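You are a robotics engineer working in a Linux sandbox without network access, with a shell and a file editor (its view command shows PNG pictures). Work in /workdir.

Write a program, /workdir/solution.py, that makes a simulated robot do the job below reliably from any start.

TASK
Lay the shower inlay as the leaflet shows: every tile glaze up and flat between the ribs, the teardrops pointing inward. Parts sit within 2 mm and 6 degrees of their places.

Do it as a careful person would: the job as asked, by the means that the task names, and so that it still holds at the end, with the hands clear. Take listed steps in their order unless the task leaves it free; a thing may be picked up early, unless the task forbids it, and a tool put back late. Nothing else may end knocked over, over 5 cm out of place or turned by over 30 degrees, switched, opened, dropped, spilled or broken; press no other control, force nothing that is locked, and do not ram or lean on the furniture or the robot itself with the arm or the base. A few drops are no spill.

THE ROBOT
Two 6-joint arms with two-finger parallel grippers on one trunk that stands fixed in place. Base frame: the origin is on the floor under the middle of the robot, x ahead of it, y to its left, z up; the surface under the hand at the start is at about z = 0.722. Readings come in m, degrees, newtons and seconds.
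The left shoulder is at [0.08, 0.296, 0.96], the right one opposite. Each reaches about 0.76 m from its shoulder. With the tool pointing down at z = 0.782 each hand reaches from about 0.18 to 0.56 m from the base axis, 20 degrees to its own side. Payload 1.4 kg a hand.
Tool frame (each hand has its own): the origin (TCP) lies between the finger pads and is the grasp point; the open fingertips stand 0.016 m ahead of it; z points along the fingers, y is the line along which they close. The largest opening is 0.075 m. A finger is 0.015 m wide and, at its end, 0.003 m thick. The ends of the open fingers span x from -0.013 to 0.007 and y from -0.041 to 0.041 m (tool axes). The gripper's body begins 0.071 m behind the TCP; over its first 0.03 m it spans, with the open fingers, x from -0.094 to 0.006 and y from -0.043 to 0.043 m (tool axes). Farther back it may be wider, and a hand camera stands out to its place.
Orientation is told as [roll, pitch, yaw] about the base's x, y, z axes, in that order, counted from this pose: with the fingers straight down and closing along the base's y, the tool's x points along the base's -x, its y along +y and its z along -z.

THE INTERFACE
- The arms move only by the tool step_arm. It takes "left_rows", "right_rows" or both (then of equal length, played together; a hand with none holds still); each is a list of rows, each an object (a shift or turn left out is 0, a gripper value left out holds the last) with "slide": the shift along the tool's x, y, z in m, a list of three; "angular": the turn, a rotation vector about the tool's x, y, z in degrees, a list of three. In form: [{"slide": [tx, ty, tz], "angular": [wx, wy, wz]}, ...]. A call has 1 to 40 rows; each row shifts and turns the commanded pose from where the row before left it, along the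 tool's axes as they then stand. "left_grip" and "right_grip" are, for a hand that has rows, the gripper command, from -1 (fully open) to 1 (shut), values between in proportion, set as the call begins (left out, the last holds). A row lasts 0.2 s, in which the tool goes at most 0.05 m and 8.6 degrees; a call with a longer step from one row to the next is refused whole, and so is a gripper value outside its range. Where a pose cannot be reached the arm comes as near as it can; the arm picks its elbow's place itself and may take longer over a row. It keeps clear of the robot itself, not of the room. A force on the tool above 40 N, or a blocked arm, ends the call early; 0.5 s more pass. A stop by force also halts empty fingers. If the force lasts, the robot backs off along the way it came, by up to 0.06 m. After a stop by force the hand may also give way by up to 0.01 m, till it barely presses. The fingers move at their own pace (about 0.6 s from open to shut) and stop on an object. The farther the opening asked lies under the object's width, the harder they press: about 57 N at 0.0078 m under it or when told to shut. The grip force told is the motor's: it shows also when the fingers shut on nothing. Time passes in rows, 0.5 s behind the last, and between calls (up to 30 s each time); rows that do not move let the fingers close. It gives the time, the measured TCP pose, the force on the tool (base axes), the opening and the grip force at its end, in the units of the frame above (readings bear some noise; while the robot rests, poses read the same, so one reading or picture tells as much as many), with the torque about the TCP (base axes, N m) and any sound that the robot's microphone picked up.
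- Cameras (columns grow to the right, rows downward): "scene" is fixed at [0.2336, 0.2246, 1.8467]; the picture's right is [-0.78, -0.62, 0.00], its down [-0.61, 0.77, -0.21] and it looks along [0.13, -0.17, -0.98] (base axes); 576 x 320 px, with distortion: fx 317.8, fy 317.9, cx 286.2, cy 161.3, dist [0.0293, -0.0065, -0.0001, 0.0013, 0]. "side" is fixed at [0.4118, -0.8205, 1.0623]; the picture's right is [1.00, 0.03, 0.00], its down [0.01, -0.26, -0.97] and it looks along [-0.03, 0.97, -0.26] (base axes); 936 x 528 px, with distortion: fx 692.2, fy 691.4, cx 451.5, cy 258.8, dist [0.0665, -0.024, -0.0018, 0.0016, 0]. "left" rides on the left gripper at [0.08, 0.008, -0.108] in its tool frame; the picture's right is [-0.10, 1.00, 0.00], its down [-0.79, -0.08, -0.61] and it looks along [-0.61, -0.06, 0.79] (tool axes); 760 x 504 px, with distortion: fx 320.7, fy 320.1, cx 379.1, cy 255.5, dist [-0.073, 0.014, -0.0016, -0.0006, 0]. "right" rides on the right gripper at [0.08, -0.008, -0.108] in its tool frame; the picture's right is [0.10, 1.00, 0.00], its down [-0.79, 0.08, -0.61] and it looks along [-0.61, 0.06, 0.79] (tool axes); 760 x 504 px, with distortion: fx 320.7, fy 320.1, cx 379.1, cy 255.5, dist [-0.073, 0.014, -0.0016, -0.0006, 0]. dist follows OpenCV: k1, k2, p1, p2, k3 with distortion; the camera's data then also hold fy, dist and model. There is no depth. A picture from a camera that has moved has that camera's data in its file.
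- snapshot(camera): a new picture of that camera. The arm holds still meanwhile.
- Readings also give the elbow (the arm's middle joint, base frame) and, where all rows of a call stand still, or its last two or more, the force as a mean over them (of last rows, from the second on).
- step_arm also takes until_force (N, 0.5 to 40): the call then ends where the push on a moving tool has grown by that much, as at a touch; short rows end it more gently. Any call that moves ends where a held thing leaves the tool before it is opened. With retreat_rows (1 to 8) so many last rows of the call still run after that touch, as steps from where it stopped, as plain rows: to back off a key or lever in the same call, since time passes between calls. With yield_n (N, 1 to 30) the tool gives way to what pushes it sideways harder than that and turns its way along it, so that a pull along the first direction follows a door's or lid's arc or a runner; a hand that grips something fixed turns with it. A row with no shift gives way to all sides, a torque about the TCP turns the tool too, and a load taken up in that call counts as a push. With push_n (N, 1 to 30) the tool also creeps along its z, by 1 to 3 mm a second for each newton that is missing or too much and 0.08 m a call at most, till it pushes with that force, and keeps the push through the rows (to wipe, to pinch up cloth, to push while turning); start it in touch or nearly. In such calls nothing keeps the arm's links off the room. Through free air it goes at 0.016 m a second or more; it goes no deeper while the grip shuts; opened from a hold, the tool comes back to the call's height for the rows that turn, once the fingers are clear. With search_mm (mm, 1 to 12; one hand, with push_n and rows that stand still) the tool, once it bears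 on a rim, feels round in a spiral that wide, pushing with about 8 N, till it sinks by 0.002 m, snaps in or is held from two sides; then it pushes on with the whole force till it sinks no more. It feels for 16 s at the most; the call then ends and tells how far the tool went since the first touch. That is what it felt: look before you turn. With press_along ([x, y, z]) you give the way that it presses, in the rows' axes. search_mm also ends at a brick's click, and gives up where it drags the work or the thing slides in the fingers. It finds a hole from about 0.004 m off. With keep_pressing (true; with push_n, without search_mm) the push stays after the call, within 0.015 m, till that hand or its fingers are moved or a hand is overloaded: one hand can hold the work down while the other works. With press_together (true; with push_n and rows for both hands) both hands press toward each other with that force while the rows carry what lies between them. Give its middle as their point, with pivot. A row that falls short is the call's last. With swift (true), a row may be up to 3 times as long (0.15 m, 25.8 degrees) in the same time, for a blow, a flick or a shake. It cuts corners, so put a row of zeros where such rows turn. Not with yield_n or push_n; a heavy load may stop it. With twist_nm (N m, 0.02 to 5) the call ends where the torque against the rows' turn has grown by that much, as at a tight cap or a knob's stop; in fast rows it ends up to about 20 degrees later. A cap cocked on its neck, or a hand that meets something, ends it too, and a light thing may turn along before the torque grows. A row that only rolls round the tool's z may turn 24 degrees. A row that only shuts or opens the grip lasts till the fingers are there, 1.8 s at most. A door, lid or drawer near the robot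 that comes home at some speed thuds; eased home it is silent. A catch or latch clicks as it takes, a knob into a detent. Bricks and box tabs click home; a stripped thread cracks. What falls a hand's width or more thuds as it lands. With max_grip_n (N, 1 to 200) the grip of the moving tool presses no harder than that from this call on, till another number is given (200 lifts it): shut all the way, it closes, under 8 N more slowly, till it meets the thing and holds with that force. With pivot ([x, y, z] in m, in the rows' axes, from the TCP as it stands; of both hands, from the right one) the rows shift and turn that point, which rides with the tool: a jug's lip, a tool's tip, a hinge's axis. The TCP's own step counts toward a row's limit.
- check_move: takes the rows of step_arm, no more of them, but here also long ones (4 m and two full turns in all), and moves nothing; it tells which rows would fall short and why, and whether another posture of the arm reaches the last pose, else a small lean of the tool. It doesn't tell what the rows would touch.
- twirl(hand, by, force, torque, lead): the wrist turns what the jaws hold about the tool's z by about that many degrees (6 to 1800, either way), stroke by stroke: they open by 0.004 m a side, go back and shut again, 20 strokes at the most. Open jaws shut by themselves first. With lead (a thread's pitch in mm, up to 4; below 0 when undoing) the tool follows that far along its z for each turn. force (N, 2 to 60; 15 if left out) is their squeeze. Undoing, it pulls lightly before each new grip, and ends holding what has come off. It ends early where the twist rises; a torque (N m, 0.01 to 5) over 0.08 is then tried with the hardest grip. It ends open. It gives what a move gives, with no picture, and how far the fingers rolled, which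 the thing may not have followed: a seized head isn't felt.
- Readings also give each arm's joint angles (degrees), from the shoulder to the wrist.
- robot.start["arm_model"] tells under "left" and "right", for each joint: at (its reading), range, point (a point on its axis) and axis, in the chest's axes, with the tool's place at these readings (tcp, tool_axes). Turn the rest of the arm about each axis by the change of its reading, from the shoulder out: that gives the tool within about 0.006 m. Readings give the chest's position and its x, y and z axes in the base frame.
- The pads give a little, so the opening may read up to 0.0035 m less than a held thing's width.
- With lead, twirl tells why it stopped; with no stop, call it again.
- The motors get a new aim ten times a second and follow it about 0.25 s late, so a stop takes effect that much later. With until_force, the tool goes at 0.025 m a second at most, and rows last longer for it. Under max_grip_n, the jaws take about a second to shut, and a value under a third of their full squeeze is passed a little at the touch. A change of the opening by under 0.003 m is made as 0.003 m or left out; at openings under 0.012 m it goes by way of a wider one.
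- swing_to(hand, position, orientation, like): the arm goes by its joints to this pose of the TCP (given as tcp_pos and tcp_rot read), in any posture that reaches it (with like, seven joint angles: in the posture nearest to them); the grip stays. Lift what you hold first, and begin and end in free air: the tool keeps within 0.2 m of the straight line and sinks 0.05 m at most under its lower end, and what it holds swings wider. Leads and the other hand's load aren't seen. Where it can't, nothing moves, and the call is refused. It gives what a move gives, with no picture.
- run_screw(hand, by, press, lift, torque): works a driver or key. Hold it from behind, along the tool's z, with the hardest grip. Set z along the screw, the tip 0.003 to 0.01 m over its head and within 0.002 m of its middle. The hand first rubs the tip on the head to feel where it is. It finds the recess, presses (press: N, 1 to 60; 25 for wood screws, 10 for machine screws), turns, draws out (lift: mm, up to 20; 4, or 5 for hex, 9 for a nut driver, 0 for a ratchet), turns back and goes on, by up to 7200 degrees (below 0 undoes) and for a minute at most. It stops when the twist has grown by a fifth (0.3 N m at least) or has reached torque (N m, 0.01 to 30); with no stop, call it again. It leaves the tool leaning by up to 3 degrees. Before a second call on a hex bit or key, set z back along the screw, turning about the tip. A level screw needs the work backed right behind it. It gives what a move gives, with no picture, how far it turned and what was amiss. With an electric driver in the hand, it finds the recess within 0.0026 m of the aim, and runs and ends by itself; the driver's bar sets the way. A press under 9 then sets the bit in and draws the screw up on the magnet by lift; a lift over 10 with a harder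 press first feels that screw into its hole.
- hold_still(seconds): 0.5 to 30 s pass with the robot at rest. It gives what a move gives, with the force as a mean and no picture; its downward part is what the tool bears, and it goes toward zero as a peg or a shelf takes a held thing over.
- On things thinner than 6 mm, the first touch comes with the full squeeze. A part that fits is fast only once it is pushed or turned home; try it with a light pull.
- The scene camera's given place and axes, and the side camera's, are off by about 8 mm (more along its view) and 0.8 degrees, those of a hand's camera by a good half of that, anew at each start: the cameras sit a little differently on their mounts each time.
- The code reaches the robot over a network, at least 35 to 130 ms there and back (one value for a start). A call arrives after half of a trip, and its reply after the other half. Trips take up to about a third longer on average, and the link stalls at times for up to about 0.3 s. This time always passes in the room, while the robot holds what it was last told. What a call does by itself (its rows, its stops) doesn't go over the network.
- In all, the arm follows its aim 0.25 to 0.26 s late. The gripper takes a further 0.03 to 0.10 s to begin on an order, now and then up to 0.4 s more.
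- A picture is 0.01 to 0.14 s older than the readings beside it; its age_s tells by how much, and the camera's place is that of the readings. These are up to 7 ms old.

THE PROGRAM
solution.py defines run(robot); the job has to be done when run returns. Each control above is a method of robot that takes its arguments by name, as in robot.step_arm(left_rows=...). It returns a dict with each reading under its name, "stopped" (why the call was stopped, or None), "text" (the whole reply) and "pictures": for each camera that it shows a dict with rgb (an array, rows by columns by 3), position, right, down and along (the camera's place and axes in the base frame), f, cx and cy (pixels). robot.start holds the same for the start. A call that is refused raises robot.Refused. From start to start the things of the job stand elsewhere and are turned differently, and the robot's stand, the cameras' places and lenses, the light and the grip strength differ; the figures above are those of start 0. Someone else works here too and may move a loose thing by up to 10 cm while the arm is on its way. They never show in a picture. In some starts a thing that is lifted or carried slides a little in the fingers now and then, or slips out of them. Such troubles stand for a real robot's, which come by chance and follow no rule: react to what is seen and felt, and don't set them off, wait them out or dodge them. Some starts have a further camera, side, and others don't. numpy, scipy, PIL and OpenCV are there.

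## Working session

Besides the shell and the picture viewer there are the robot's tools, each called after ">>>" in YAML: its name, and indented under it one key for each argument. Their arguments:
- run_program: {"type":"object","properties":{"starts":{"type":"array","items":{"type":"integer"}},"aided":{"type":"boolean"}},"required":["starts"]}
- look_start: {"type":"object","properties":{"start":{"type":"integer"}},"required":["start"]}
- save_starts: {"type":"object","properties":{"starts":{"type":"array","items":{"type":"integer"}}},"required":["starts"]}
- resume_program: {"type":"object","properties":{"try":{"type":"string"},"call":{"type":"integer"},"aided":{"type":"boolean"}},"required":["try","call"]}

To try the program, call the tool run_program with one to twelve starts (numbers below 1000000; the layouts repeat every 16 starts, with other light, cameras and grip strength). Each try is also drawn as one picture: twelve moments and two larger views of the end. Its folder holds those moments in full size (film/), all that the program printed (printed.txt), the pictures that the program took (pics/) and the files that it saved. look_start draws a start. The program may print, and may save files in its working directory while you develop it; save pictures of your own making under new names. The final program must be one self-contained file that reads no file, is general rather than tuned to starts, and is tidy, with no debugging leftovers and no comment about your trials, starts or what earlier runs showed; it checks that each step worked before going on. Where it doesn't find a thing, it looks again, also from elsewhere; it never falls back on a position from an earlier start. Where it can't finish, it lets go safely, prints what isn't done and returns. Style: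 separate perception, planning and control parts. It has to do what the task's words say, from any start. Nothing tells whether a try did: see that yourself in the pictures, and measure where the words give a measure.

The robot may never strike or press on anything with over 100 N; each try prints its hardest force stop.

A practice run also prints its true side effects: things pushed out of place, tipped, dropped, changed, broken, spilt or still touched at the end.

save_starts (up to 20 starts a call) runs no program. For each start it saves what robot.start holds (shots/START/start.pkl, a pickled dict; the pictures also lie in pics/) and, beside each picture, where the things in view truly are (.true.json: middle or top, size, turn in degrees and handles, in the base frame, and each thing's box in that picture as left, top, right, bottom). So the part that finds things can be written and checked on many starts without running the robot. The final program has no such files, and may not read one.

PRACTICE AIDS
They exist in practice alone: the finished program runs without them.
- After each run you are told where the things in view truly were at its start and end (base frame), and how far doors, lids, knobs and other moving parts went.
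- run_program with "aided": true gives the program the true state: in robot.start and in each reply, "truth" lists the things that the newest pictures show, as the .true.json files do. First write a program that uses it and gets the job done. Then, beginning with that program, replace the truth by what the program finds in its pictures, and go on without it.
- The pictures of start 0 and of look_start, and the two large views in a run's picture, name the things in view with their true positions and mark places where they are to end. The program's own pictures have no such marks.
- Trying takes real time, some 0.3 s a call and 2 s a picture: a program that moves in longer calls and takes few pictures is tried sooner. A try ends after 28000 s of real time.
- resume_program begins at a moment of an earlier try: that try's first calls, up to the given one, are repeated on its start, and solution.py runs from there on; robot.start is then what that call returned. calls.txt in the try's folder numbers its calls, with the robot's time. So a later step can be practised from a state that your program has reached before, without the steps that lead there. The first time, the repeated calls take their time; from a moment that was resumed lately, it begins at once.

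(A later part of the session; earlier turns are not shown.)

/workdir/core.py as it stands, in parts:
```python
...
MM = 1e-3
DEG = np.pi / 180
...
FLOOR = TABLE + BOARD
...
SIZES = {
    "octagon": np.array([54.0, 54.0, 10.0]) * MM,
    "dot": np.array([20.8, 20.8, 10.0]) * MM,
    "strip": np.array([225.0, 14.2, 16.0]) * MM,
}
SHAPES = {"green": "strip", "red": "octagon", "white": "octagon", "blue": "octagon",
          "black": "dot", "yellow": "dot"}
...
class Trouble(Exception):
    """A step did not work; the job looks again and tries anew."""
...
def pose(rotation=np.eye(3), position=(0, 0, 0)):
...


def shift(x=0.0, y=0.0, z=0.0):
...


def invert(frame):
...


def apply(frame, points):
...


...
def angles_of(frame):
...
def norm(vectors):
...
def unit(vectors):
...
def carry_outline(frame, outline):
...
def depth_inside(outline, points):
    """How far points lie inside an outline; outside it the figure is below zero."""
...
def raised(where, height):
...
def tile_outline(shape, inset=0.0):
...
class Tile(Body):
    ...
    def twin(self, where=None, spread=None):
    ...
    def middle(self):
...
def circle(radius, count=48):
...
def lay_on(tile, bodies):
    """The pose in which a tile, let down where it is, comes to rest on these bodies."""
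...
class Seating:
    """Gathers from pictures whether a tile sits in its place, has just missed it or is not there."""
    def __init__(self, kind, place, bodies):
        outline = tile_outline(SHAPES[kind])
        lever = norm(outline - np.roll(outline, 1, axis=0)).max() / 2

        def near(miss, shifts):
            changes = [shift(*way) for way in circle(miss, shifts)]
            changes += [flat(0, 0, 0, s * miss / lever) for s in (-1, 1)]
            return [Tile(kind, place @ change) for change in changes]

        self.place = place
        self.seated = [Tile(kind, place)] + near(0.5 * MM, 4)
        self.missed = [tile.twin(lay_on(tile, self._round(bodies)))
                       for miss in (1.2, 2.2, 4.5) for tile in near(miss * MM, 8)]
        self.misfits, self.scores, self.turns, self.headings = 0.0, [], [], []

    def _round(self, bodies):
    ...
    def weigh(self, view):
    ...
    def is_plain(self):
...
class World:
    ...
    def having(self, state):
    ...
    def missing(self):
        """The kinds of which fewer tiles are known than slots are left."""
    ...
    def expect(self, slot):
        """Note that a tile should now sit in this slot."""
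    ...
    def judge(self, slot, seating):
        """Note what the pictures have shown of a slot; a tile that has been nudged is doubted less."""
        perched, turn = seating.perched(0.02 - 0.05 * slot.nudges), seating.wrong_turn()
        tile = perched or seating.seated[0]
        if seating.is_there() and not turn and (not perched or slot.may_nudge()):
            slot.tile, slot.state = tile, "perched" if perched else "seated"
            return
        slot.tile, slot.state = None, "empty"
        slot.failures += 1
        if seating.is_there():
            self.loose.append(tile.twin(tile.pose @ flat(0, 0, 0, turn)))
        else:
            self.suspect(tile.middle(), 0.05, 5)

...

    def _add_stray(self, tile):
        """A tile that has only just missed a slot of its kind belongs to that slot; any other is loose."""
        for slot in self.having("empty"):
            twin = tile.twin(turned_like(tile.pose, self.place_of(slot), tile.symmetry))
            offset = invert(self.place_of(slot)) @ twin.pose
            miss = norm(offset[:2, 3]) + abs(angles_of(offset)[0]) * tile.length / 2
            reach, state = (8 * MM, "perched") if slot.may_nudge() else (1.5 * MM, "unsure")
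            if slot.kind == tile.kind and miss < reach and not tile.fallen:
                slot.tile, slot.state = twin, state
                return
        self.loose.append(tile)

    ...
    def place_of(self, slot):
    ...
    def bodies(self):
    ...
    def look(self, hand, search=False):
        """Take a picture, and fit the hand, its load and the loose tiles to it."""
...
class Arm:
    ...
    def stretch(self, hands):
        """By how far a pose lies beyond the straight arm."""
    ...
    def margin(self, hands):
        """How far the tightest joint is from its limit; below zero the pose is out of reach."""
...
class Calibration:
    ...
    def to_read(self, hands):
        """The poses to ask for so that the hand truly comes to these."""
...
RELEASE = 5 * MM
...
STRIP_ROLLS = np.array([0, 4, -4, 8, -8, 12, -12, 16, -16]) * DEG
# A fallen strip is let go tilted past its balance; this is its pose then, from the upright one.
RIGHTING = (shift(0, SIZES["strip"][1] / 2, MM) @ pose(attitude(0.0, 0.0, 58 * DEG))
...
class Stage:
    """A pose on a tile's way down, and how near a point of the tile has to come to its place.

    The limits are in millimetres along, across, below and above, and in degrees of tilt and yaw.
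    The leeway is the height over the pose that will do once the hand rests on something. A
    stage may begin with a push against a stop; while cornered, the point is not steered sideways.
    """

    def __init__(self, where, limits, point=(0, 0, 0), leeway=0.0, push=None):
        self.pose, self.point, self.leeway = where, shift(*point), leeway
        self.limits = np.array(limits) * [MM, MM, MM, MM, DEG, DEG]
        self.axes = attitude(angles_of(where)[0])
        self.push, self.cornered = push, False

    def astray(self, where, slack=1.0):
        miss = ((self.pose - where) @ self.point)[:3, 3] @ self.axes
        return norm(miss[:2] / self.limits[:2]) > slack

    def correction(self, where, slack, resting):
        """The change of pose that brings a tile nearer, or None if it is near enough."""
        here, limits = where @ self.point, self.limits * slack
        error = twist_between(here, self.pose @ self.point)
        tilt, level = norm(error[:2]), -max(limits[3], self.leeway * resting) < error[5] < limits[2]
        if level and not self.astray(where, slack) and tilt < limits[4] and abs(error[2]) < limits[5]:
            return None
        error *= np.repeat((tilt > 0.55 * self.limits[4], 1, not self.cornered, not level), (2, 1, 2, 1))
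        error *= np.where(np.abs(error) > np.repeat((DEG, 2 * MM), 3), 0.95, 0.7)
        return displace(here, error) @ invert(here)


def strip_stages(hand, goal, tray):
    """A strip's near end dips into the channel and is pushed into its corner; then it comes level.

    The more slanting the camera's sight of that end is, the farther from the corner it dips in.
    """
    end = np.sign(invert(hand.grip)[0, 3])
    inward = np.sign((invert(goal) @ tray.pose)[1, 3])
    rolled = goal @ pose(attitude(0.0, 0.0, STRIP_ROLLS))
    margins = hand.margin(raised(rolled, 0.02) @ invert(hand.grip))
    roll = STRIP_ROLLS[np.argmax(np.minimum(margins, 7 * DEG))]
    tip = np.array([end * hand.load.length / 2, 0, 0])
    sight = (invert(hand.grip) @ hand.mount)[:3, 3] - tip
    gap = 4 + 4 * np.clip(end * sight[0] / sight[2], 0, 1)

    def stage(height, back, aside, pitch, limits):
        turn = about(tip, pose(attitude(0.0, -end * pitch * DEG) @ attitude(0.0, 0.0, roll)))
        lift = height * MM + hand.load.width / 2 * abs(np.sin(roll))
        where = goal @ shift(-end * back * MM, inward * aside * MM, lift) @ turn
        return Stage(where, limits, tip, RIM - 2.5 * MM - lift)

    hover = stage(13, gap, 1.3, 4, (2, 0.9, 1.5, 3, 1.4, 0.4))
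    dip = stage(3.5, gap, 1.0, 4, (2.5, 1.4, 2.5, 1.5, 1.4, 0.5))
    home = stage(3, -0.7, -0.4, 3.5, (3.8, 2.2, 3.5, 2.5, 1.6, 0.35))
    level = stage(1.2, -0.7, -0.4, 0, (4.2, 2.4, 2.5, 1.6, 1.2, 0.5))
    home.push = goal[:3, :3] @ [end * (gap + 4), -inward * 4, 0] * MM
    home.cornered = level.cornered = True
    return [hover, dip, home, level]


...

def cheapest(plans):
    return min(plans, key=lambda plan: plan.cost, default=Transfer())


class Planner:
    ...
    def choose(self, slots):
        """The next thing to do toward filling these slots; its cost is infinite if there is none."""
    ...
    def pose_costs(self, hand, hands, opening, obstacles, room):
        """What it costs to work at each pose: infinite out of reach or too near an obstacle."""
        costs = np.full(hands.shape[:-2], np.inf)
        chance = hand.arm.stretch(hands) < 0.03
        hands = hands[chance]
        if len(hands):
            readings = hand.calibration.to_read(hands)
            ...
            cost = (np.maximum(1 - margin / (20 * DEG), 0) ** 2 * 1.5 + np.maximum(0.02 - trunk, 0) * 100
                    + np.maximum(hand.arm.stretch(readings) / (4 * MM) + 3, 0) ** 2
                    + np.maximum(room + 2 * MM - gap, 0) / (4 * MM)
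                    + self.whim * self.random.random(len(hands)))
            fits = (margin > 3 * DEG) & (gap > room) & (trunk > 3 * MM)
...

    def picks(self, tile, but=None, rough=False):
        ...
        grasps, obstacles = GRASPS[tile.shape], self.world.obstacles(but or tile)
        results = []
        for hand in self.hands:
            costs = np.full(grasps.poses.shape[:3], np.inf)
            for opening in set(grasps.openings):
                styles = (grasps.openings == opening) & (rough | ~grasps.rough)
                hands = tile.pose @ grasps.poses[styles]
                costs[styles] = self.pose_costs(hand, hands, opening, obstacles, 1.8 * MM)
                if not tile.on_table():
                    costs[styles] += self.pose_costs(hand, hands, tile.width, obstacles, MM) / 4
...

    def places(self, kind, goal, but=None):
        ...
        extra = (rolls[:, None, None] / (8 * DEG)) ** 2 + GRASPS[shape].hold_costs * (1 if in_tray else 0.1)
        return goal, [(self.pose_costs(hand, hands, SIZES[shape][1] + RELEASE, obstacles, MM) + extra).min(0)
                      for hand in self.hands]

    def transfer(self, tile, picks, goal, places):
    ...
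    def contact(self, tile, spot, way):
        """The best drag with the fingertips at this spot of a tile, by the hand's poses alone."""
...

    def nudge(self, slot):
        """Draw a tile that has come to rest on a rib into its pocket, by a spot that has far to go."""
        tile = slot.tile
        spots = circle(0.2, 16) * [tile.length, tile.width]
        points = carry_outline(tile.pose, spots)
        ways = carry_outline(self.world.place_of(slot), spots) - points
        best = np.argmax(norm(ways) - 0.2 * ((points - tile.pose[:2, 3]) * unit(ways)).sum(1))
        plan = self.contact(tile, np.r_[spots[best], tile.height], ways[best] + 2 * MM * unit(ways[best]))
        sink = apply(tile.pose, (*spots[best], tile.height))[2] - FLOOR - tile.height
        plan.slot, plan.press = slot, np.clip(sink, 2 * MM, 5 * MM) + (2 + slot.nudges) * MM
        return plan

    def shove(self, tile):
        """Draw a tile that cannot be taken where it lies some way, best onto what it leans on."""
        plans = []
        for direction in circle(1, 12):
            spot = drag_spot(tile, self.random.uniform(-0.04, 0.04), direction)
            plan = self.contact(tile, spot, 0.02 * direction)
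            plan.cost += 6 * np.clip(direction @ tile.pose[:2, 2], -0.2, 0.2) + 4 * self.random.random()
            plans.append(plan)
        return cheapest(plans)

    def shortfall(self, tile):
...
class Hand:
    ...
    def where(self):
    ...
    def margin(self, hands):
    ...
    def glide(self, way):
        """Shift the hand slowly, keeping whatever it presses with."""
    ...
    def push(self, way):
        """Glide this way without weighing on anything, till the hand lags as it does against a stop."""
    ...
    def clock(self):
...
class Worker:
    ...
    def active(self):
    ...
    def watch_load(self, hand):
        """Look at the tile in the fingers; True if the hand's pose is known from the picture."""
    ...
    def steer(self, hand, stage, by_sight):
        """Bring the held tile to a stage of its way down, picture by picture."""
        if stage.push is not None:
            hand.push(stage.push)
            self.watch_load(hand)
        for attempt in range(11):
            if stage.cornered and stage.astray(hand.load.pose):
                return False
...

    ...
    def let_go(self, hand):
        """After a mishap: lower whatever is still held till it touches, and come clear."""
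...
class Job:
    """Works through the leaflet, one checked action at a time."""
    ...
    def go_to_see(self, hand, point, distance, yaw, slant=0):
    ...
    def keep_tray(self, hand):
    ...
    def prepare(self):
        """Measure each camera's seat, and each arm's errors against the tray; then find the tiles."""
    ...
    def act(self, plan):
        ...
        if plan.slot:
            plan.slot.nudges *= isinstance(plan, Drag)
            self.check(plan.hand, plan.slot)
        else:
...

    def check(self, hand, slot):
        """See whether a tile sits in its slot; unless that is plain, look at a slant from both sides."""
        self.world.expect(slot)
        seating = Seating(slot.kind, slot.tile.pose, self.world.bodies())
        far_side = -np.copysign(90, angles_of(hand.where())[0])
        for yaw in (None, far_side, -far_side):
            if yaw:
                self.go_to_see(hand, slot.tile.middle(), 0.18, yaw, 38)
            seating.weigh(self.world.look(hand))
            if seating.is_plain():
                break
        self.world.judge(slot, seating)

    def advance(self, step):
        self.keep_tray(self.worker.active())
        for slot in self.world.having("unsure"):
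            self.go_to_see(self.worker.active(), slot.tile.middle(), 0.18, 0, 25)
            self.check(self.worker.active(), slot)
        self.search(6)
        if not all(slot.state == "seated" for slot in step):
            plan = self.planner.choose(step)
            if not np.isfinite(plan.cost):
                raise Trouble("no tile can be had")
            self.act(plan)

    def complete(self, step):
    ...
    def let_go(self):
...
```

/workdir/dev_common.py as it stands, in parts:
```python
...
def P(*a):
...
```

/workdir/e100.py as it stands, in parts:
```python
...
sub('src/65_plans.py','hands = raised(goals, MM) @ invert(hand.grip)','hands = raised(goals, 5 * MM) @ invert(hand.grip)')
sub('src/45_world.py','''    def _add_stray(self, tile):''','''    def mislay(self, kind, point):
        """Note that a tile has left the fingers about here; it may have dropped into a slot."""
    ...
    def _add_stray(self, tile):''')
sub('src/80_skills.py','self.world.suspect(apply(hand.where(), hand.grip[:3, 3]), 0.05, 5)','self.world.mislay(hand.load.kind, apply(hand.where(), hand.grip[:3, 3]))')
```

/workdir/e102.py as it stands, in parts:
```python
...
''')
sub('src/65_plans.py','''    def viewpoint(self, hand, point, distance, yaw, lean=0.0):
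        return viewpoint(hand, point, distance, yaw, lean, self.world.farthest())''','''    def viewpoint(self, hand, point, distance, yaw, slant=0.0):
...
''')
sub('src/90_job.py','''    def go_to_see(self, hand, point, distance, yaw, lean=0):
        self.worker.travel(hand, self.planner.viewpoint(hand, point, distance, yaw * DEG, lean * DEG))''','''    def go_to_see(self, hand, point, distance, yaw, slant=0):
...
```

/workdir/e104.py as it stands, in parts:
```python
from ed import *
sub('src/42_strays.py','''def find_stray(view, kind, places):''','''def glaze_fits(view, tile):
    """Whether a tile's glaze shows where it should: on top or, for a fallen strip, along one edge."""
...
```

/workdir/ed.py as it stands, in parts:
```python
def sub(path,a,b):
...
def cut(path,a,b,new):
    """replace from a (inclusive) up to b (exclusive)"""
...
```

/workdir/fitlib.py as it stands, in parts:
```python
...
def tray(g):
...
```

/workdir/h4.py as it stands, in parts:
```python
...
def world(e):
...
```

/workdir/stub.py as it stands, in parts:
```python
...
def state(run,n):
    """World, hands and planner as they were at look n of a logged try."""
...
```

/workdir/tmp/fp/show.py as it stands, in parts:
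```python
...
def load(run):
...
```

View /workdir/tmp/v.png

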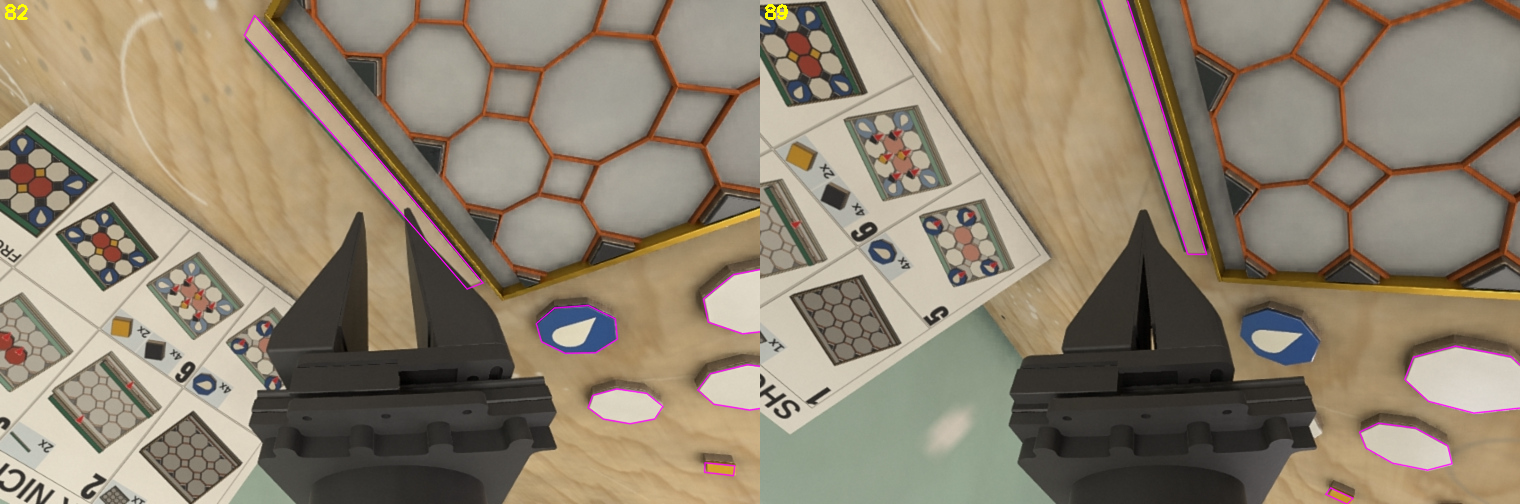

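```bash
cd /workdir && grep -n "^def depth_inside" -A8 src/10_geometry.py; grep -n "^def carry_outline" -A4 src/10_geometry.py; cat > e105.py <<'E'
from ed import *
# seating: fine misses for dots only
sub('src/42_strays.py','''        self.missed = [tile.twin(lay_on(tile, self._round(bodies)))
                       for miss in (1.2, 2.2, 4.5) for tile in near(miss * MM, 8)]''',
'''        misses = (1.2, 2.2, 4.5) if SHAPES[kind] == "dot" else (2.2, 4.5)
        self.missed = [tile.twin(lay_on(tile, self._round(bodies)))
                       for miss in misses for tile in near(miss * MM, 8)]''')
cut('src/90_job.py','    def check(self, hand, slot):','    def advance(','''    def check(self, hand, slot):
        """See whether a tile sits in its slot; unless that is plain, look again from other sides.

        A dot shows a raised edge only to a slanting look.
        """
        self.world.expect(slot)
        seating = Seating(slot.kind, slot.tile.pose, self.world.bodies())
        for turn in (0, 100, -100):
            yaw = angles_of(hand.where())[0] / DEG
            if turn and slot.tile.shape == "dot":
                self.go_to_see(hand, slot.tile.middle(), 0.18, -np.copysign(90, yaw), 38)
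            elif turn:
                self.go_to_see(hand, slot.tile.middle(), 0.19, yaw + turn)
            seating.weigh(self.world.look(hand))
            if seating.is_plain():
                break
        self.world.judge(slot, seating)

''')
sub('src/90_job.py','''        self.keep_tray(self.worker.active())
        for slot in self.world.having("unsure"):
            self.go_to_see(self.worker.active(), slot.tile.middle(), 0.18, 0, 25)
            self.check(self.worker.active(), slot)
''','''        hand = self.worker.active()
        self.keep_tray(hand)
        for slot in self.world.having("unsure"):
            self.go_to_see(hand, slot.tile.middle(), 0.19, angles_of(hand.where())[0] / DEG + 30)
            self.check(hand, slot)
''')
sub('src/90_job.py','''            if not np.isfinite(plan.cost):
                raise Trouble("no tile can be had")''','''            if not np.isfinite(plan.cost):
                self.world.reconsider()
                raise Trouble("no tile can be had")''')
sub('src/90_job.py','''            plan.slot.nudges *= isinstance(plan, Drag)
''','')
sub('src/45_world.py','''        slot.tile, slot.state = None, "empty"
        slot.failures += 1
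''','''        slot.tile, slot.state, slot.nudges = None, "empty", 0
        slot.failures += 1
''')
sub('src/45_world.py','''    def _add_stray(self, tile):''','''    def reconsider(self):
        """Note that a tile which is found nowhere may yet sit in a slot that it was brought to."""
        for slot in self.having("empty"):
            if slot.failures and slot.kind in self.missing():
                self.expect(slot)

    def _add_stray(self, tile):''')
# nudge
cut('src/65_plans.py','    def nudge(self, slot):','    def shove(','''    def nudge(self, slot):
        """Draw a tile that has come to rest on a rib into its pocket, by a spot that has far to go.

        The fingers get little hold on a dot's steep glaze, so every other time they push its side.
        """
        tile = slot.tile
        spots = circle(0.2, 16) * [tile.length, tile.width]
        points = carry_outline(tile.pose, spots)
        ways = carry_outline(self.world.place_of(slot), spots) - points
        best = np.argmax(norm(ways) - 0.2 * ((points - tile.pose[:2, 3]) * unit(ways)).sum(1))
        point, way, lead = apply(tile.pose, (*spots[best], tile.height)), ways[best], 2 * MM
        press = np.clip(point[2] - FLOOR - tile.height, 2 * MM, 5 * MM) + (2 + slot.nudges) * MM
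        if tile.shape == "dot" and slot.nudges % 2 == 0:
            glaze = carry_outline(tile.pose @ shift(0, 0, tile.height), tile_outline("dot"))
            behind = point[:2] - np.outer(np.arange(50) * 0.5 * MM, unit(way))
            point = np.r_[behind[np.argmax(depth_inside(glaze, behind) < -5 * MM)], FLOOR + tile.height]
            lead, press = 3 * MM, 2 * MM
        plan = self.contact(tile, apply(invert(tile.pose), point), way + lead * unit(way))
        plan.slot, plan.press = slot, press
        return plan

''')
# strips
sub('src/65_plans.py','''    margins = hand.margin(raised(rolled, 0.02) @ invert(hand.grip))
    roll = STRIP_ROLLS[np.argmax(np.minimum(margins, 7 * DEG))]
''','''    hands = raised(rolled, 0.02) @ invert(hand.grip)
    margins = np.minimum(hand.margin(hands), hand.margin(hands @ CORNER_PUSH))
    roll = STRIP_ROLLS[np.argmax(np.minimum(margins, 7 * DEG))]
''')
sub('src/65_plans.py','''# A fallen strip is let go''','''CORNER_PUSH = shift(-15 * MM)
# A fallen strip is let go''')
sub('src/65_plans.py','''    home.cornered = level.cornered = True
''','''    level.push = np.array([0, 0, -2 * MM]) if roll else None
    home.cornered = level.cornered = True
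''')
sub('src/65_plans.py','''    The more slanting the camera's sight of that end is, the farther from the corner it dips in.
''','''    The more slanting the camera's sight of that end is, the farther from the corner it dips in.
    A strip that is rolled for reach is kept down at that end, or its raised edge would mount the rim.
''')
sub('src/65_plans.py','''    def correction(self, where, slack, resting):''','''    def falls_short(self, where):
        """Whether the push has yet to bring the point into its corner."""
        miss = ((self.pose - where) @ self.point)[:2, 3]
        return self.cornered and miss @ self.push[:2] > 2.5 * MM * norm(self.push)

    def correction(self, where, slack, resting):''')
sub('src/80_skills.py','''        if stage.push is not None:
            hand.push(stage.push)
            self.watch_load(hand)
''','''        for part in () if stage.push is None else (1, 0.4, 0.4):
            hand.push(part * stage.push)
            self.watch_load(hand)
            if not stage.falls_short(hand.load.pose):
                break
''')
sub('src/65_plans.py','''        return goal, [(self.pose_costs(hand, hands, SIZES[shape][1] + RELEASE, obstacles, MM) + extra).min(0)
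                      for hand in self.hands]
''','''        results = []
        for hand in self.hands:
            costs = self.pose_costs(hand, hands, SIZES[shape][1] + RELEASE, obstacles, MM) + extra
            if len(rolls) > 1:
                costs += strain(hand, hand.calibration.to_read(hands @ CORNER_PUSH))
            results.append(costs.min(0))
        return goal, results
''')
sub('src/65_plans.py','''                    + np.maximum(hand.arm.stretch(readings) / (4 * MM) + 3, 0) ** 2
                    + np.maximum(room + 2 * MM - gap, 0) / (4 * MM)
''','''                    + strain(hand, readings) + np.maximum(room + 2 * MM - gap, 0) / (4 * MM)
''')
sub('src/65_plans.py','''def cheapest(plans):''','''def strain(hand, readings):
    """The cost of working with a nearly straight arm."""
    return np.maximum(hand.arm.stretch(readings) / (4 * MM) + 3, 0) ** 2


def cheapest(plans):''')
E
PYTHONPATH=. python e105.py && cat > dev_strips.py <<'E'
def work(self):
    self.prepare();self.complete(self.world.steps[0])
    hand=self.worker.active()
    self.go_to_see(hand,self.world.tray.pose[:3,3],0.21,hand.sign*-90);self.world.look(hand)
Job.work=work
def finish(self):
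    self.let_go();print([s.state for s in self.world.steps[0]]);P('EMPTY',[s.state for s in self.world.steps[0]],max(h.clock() for h in self.hands))
Job.finish=finish
Job.SECONDS=900
E
python build.py dev_common.py dev_strips.py && python -c "import solution" && awk 'length>110' core.py
```

```text
91:def depth_inside(outline, points):
92-    """How far points lie inside an outline; outside it the figure is below zero."""
93-    normals = outward_normals(outline)
94-    return ((outline * normals).sum(1) - points @ normals.T).min(-1)
95-
96-
97-def gap_between(one, other):
98-    """How far apart two outlines are, roughly; below zero they overlap."""
99-    gaps = []
82:def carry_outline(frame, outline):
83-    return outline @ frame[:2, :2].T + frame[:2, 3]
84-
85-
86-def outward_normals(outline):
True 2795 lines
```

```bash
cd /workdir && cat > e106.py <<'E'
from ed import *
sub('src/65_plans.py','''    level.push = np.array([0, 0, -2 * MM]) if roll else None
''','''    level.sink = 3 * MM if roll else 0.0
''')
sub('src/65_plans.py','''        self.push, self.cornered = push, False
''','''        self.push, self.sink, self.cornered = push, 0.0, False
''')
sub('src/65_plans.py','''    stage may begin with a push against a stop; while cornered, the point is not steered sideways.
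''','''    stage may begin with a push against a stop, or by sinking to take up the joints' slack. While
    cornered, the point is not steered sideways.
''')
sub('src/80_skills.py','''                break
        for attempt in range(11):''','''                break
        if stage.sink:
            hand.glide([0, 0, -stage.sink])
        for attempt in range(11):''')
E
PYTHONPATH=. python e106.py && python build.py dev_common.py dev_strips.py && python -c "import solution" && awk 'length>110' core.py; python - <<'E'
import sys;sys.argv=['x']
from stub import *
import time
for run,n in (('031_start8',32),('030_start127',36),('029_start109',30)):
    L,W,H,h,P=state(run,n);h.load=None;t=time.time()
    p=P.choose(W.steps[0]);print(run,type(p).__name__,p.cost,p.slot,getattr(p,'grasp',None) is not None and angles_of(p.grasp)/DEG,time.time()-t)
L,W,H,h,P=state('031_start9',163);s=W.slots[17];W.expect(s);S=Seating('black',s.tile.pose,W.bodies())
for k in (0,1,8,9,10,11,18):
    s.tile=S.missed[k+10]
    for s.nudges in (0,1):
        p=P.nudge(s);print(k,s.nudges,round(p.cost,2),(apply(invert(W.place_of(s)),p.contact[:3,3])/MM).round(1),(p.way@W.place_of(s)[:2,:2]/MM).round(1),round(p.press/MM,1),(angles_of(p.contact)/DEG).round())
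E
```

```text
True 2798 lines
031_start8 Transfer 4.308889234873577 green tile at (94, 0) mm in the tray [180. -10.  15.] 4.511566162109375
030_start127 Drag 10.624739289085003 None False 5.551536321640015
029_start109 Drag 11.951527798168897 None False 6.293778419494629
0 0 0.4 [15.8  0.  10. ] [-5.1 -0. ] 2.0 [-48.  -0.   0.]
0 1 0.39 [ 4.3 -0.  12.7] [-4.1 -0. ] 5.7 [49. -0.  0.]
1 0 0.38 [15. 14. 10.] [-3.7 -3.4] 2.0 [-48.  -0.   0.]
1 1 0.39 [ 2.5  2.4 14.8] [-3.  -2.7] 7.8 [50. -0.  0.]
8 0 0.4 [15.1 -3.5 10. ] [-3.4  1.9] 2.0 [-48.  -0.   0.]
8 1 0.39 [ 2.4  3.4 14.1] [-2.5  1.4] 7.1 [50. -0.  0.]
9 0 0.38 [ 9.6 17.9 10. ] [-1.1 -3.7] 2.0 [-49.  -0.   0.]
9 1 0.39 [ 4.1 -0.8 14.1] [-0.8 -2.8] 7.1 [49. -0.  0.]
10 0 0.4 [13.9 -0.  10. ] [-7. -0.] 2.0 [-48.  -0.   0.]
10 1 0.39 [ 3.4 -0.  15.8] [-6. -0.] 8.0 [49. -0.  0.]
11 0 0.38 [18.9 18.2 10. ] [-5.3 -5.3] 2.0 [-48.  -0.   0.]
11 1 0.39 [ 6.1  5.5 19.3] [-4.6 -4.6] 8.0 [-50.  -0.   0.]
18 0 0.38 [-0.3 17.4 10. ] [-1.  -4.7] 2.0 [-51.  -0.   0.]
18 1 0.38 [-3.8  1.7 20. ] [-0.8 -3.7] 8.0 [50. -0.  0.]
```

```bash
cd /workdir && cat > e107.py <<'E'
from ed import *
sub('src/65_plans.py','''            point = np.r_[behind[np.argmax(depth_inside(glaze, behind) < -5 * MM)], FLOOR + tile.height]
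            lead, press = 3 * MM, 2 * MM
''','''            edge = behind[np.argmax(depth_inside(glaze, behind) < 0)]
            point, lead, press = np.r_[edge - 5 * MM * unit(way), FLOOR + tile.height], 3 * MM, 2 * MM
''')
E
PYTHONPATH=. python e107.py && python build.py dev_common.py dev_strips.py && python -c "import solution" && awk 'length>110' core.py
```

```text
True 2798 lines
```

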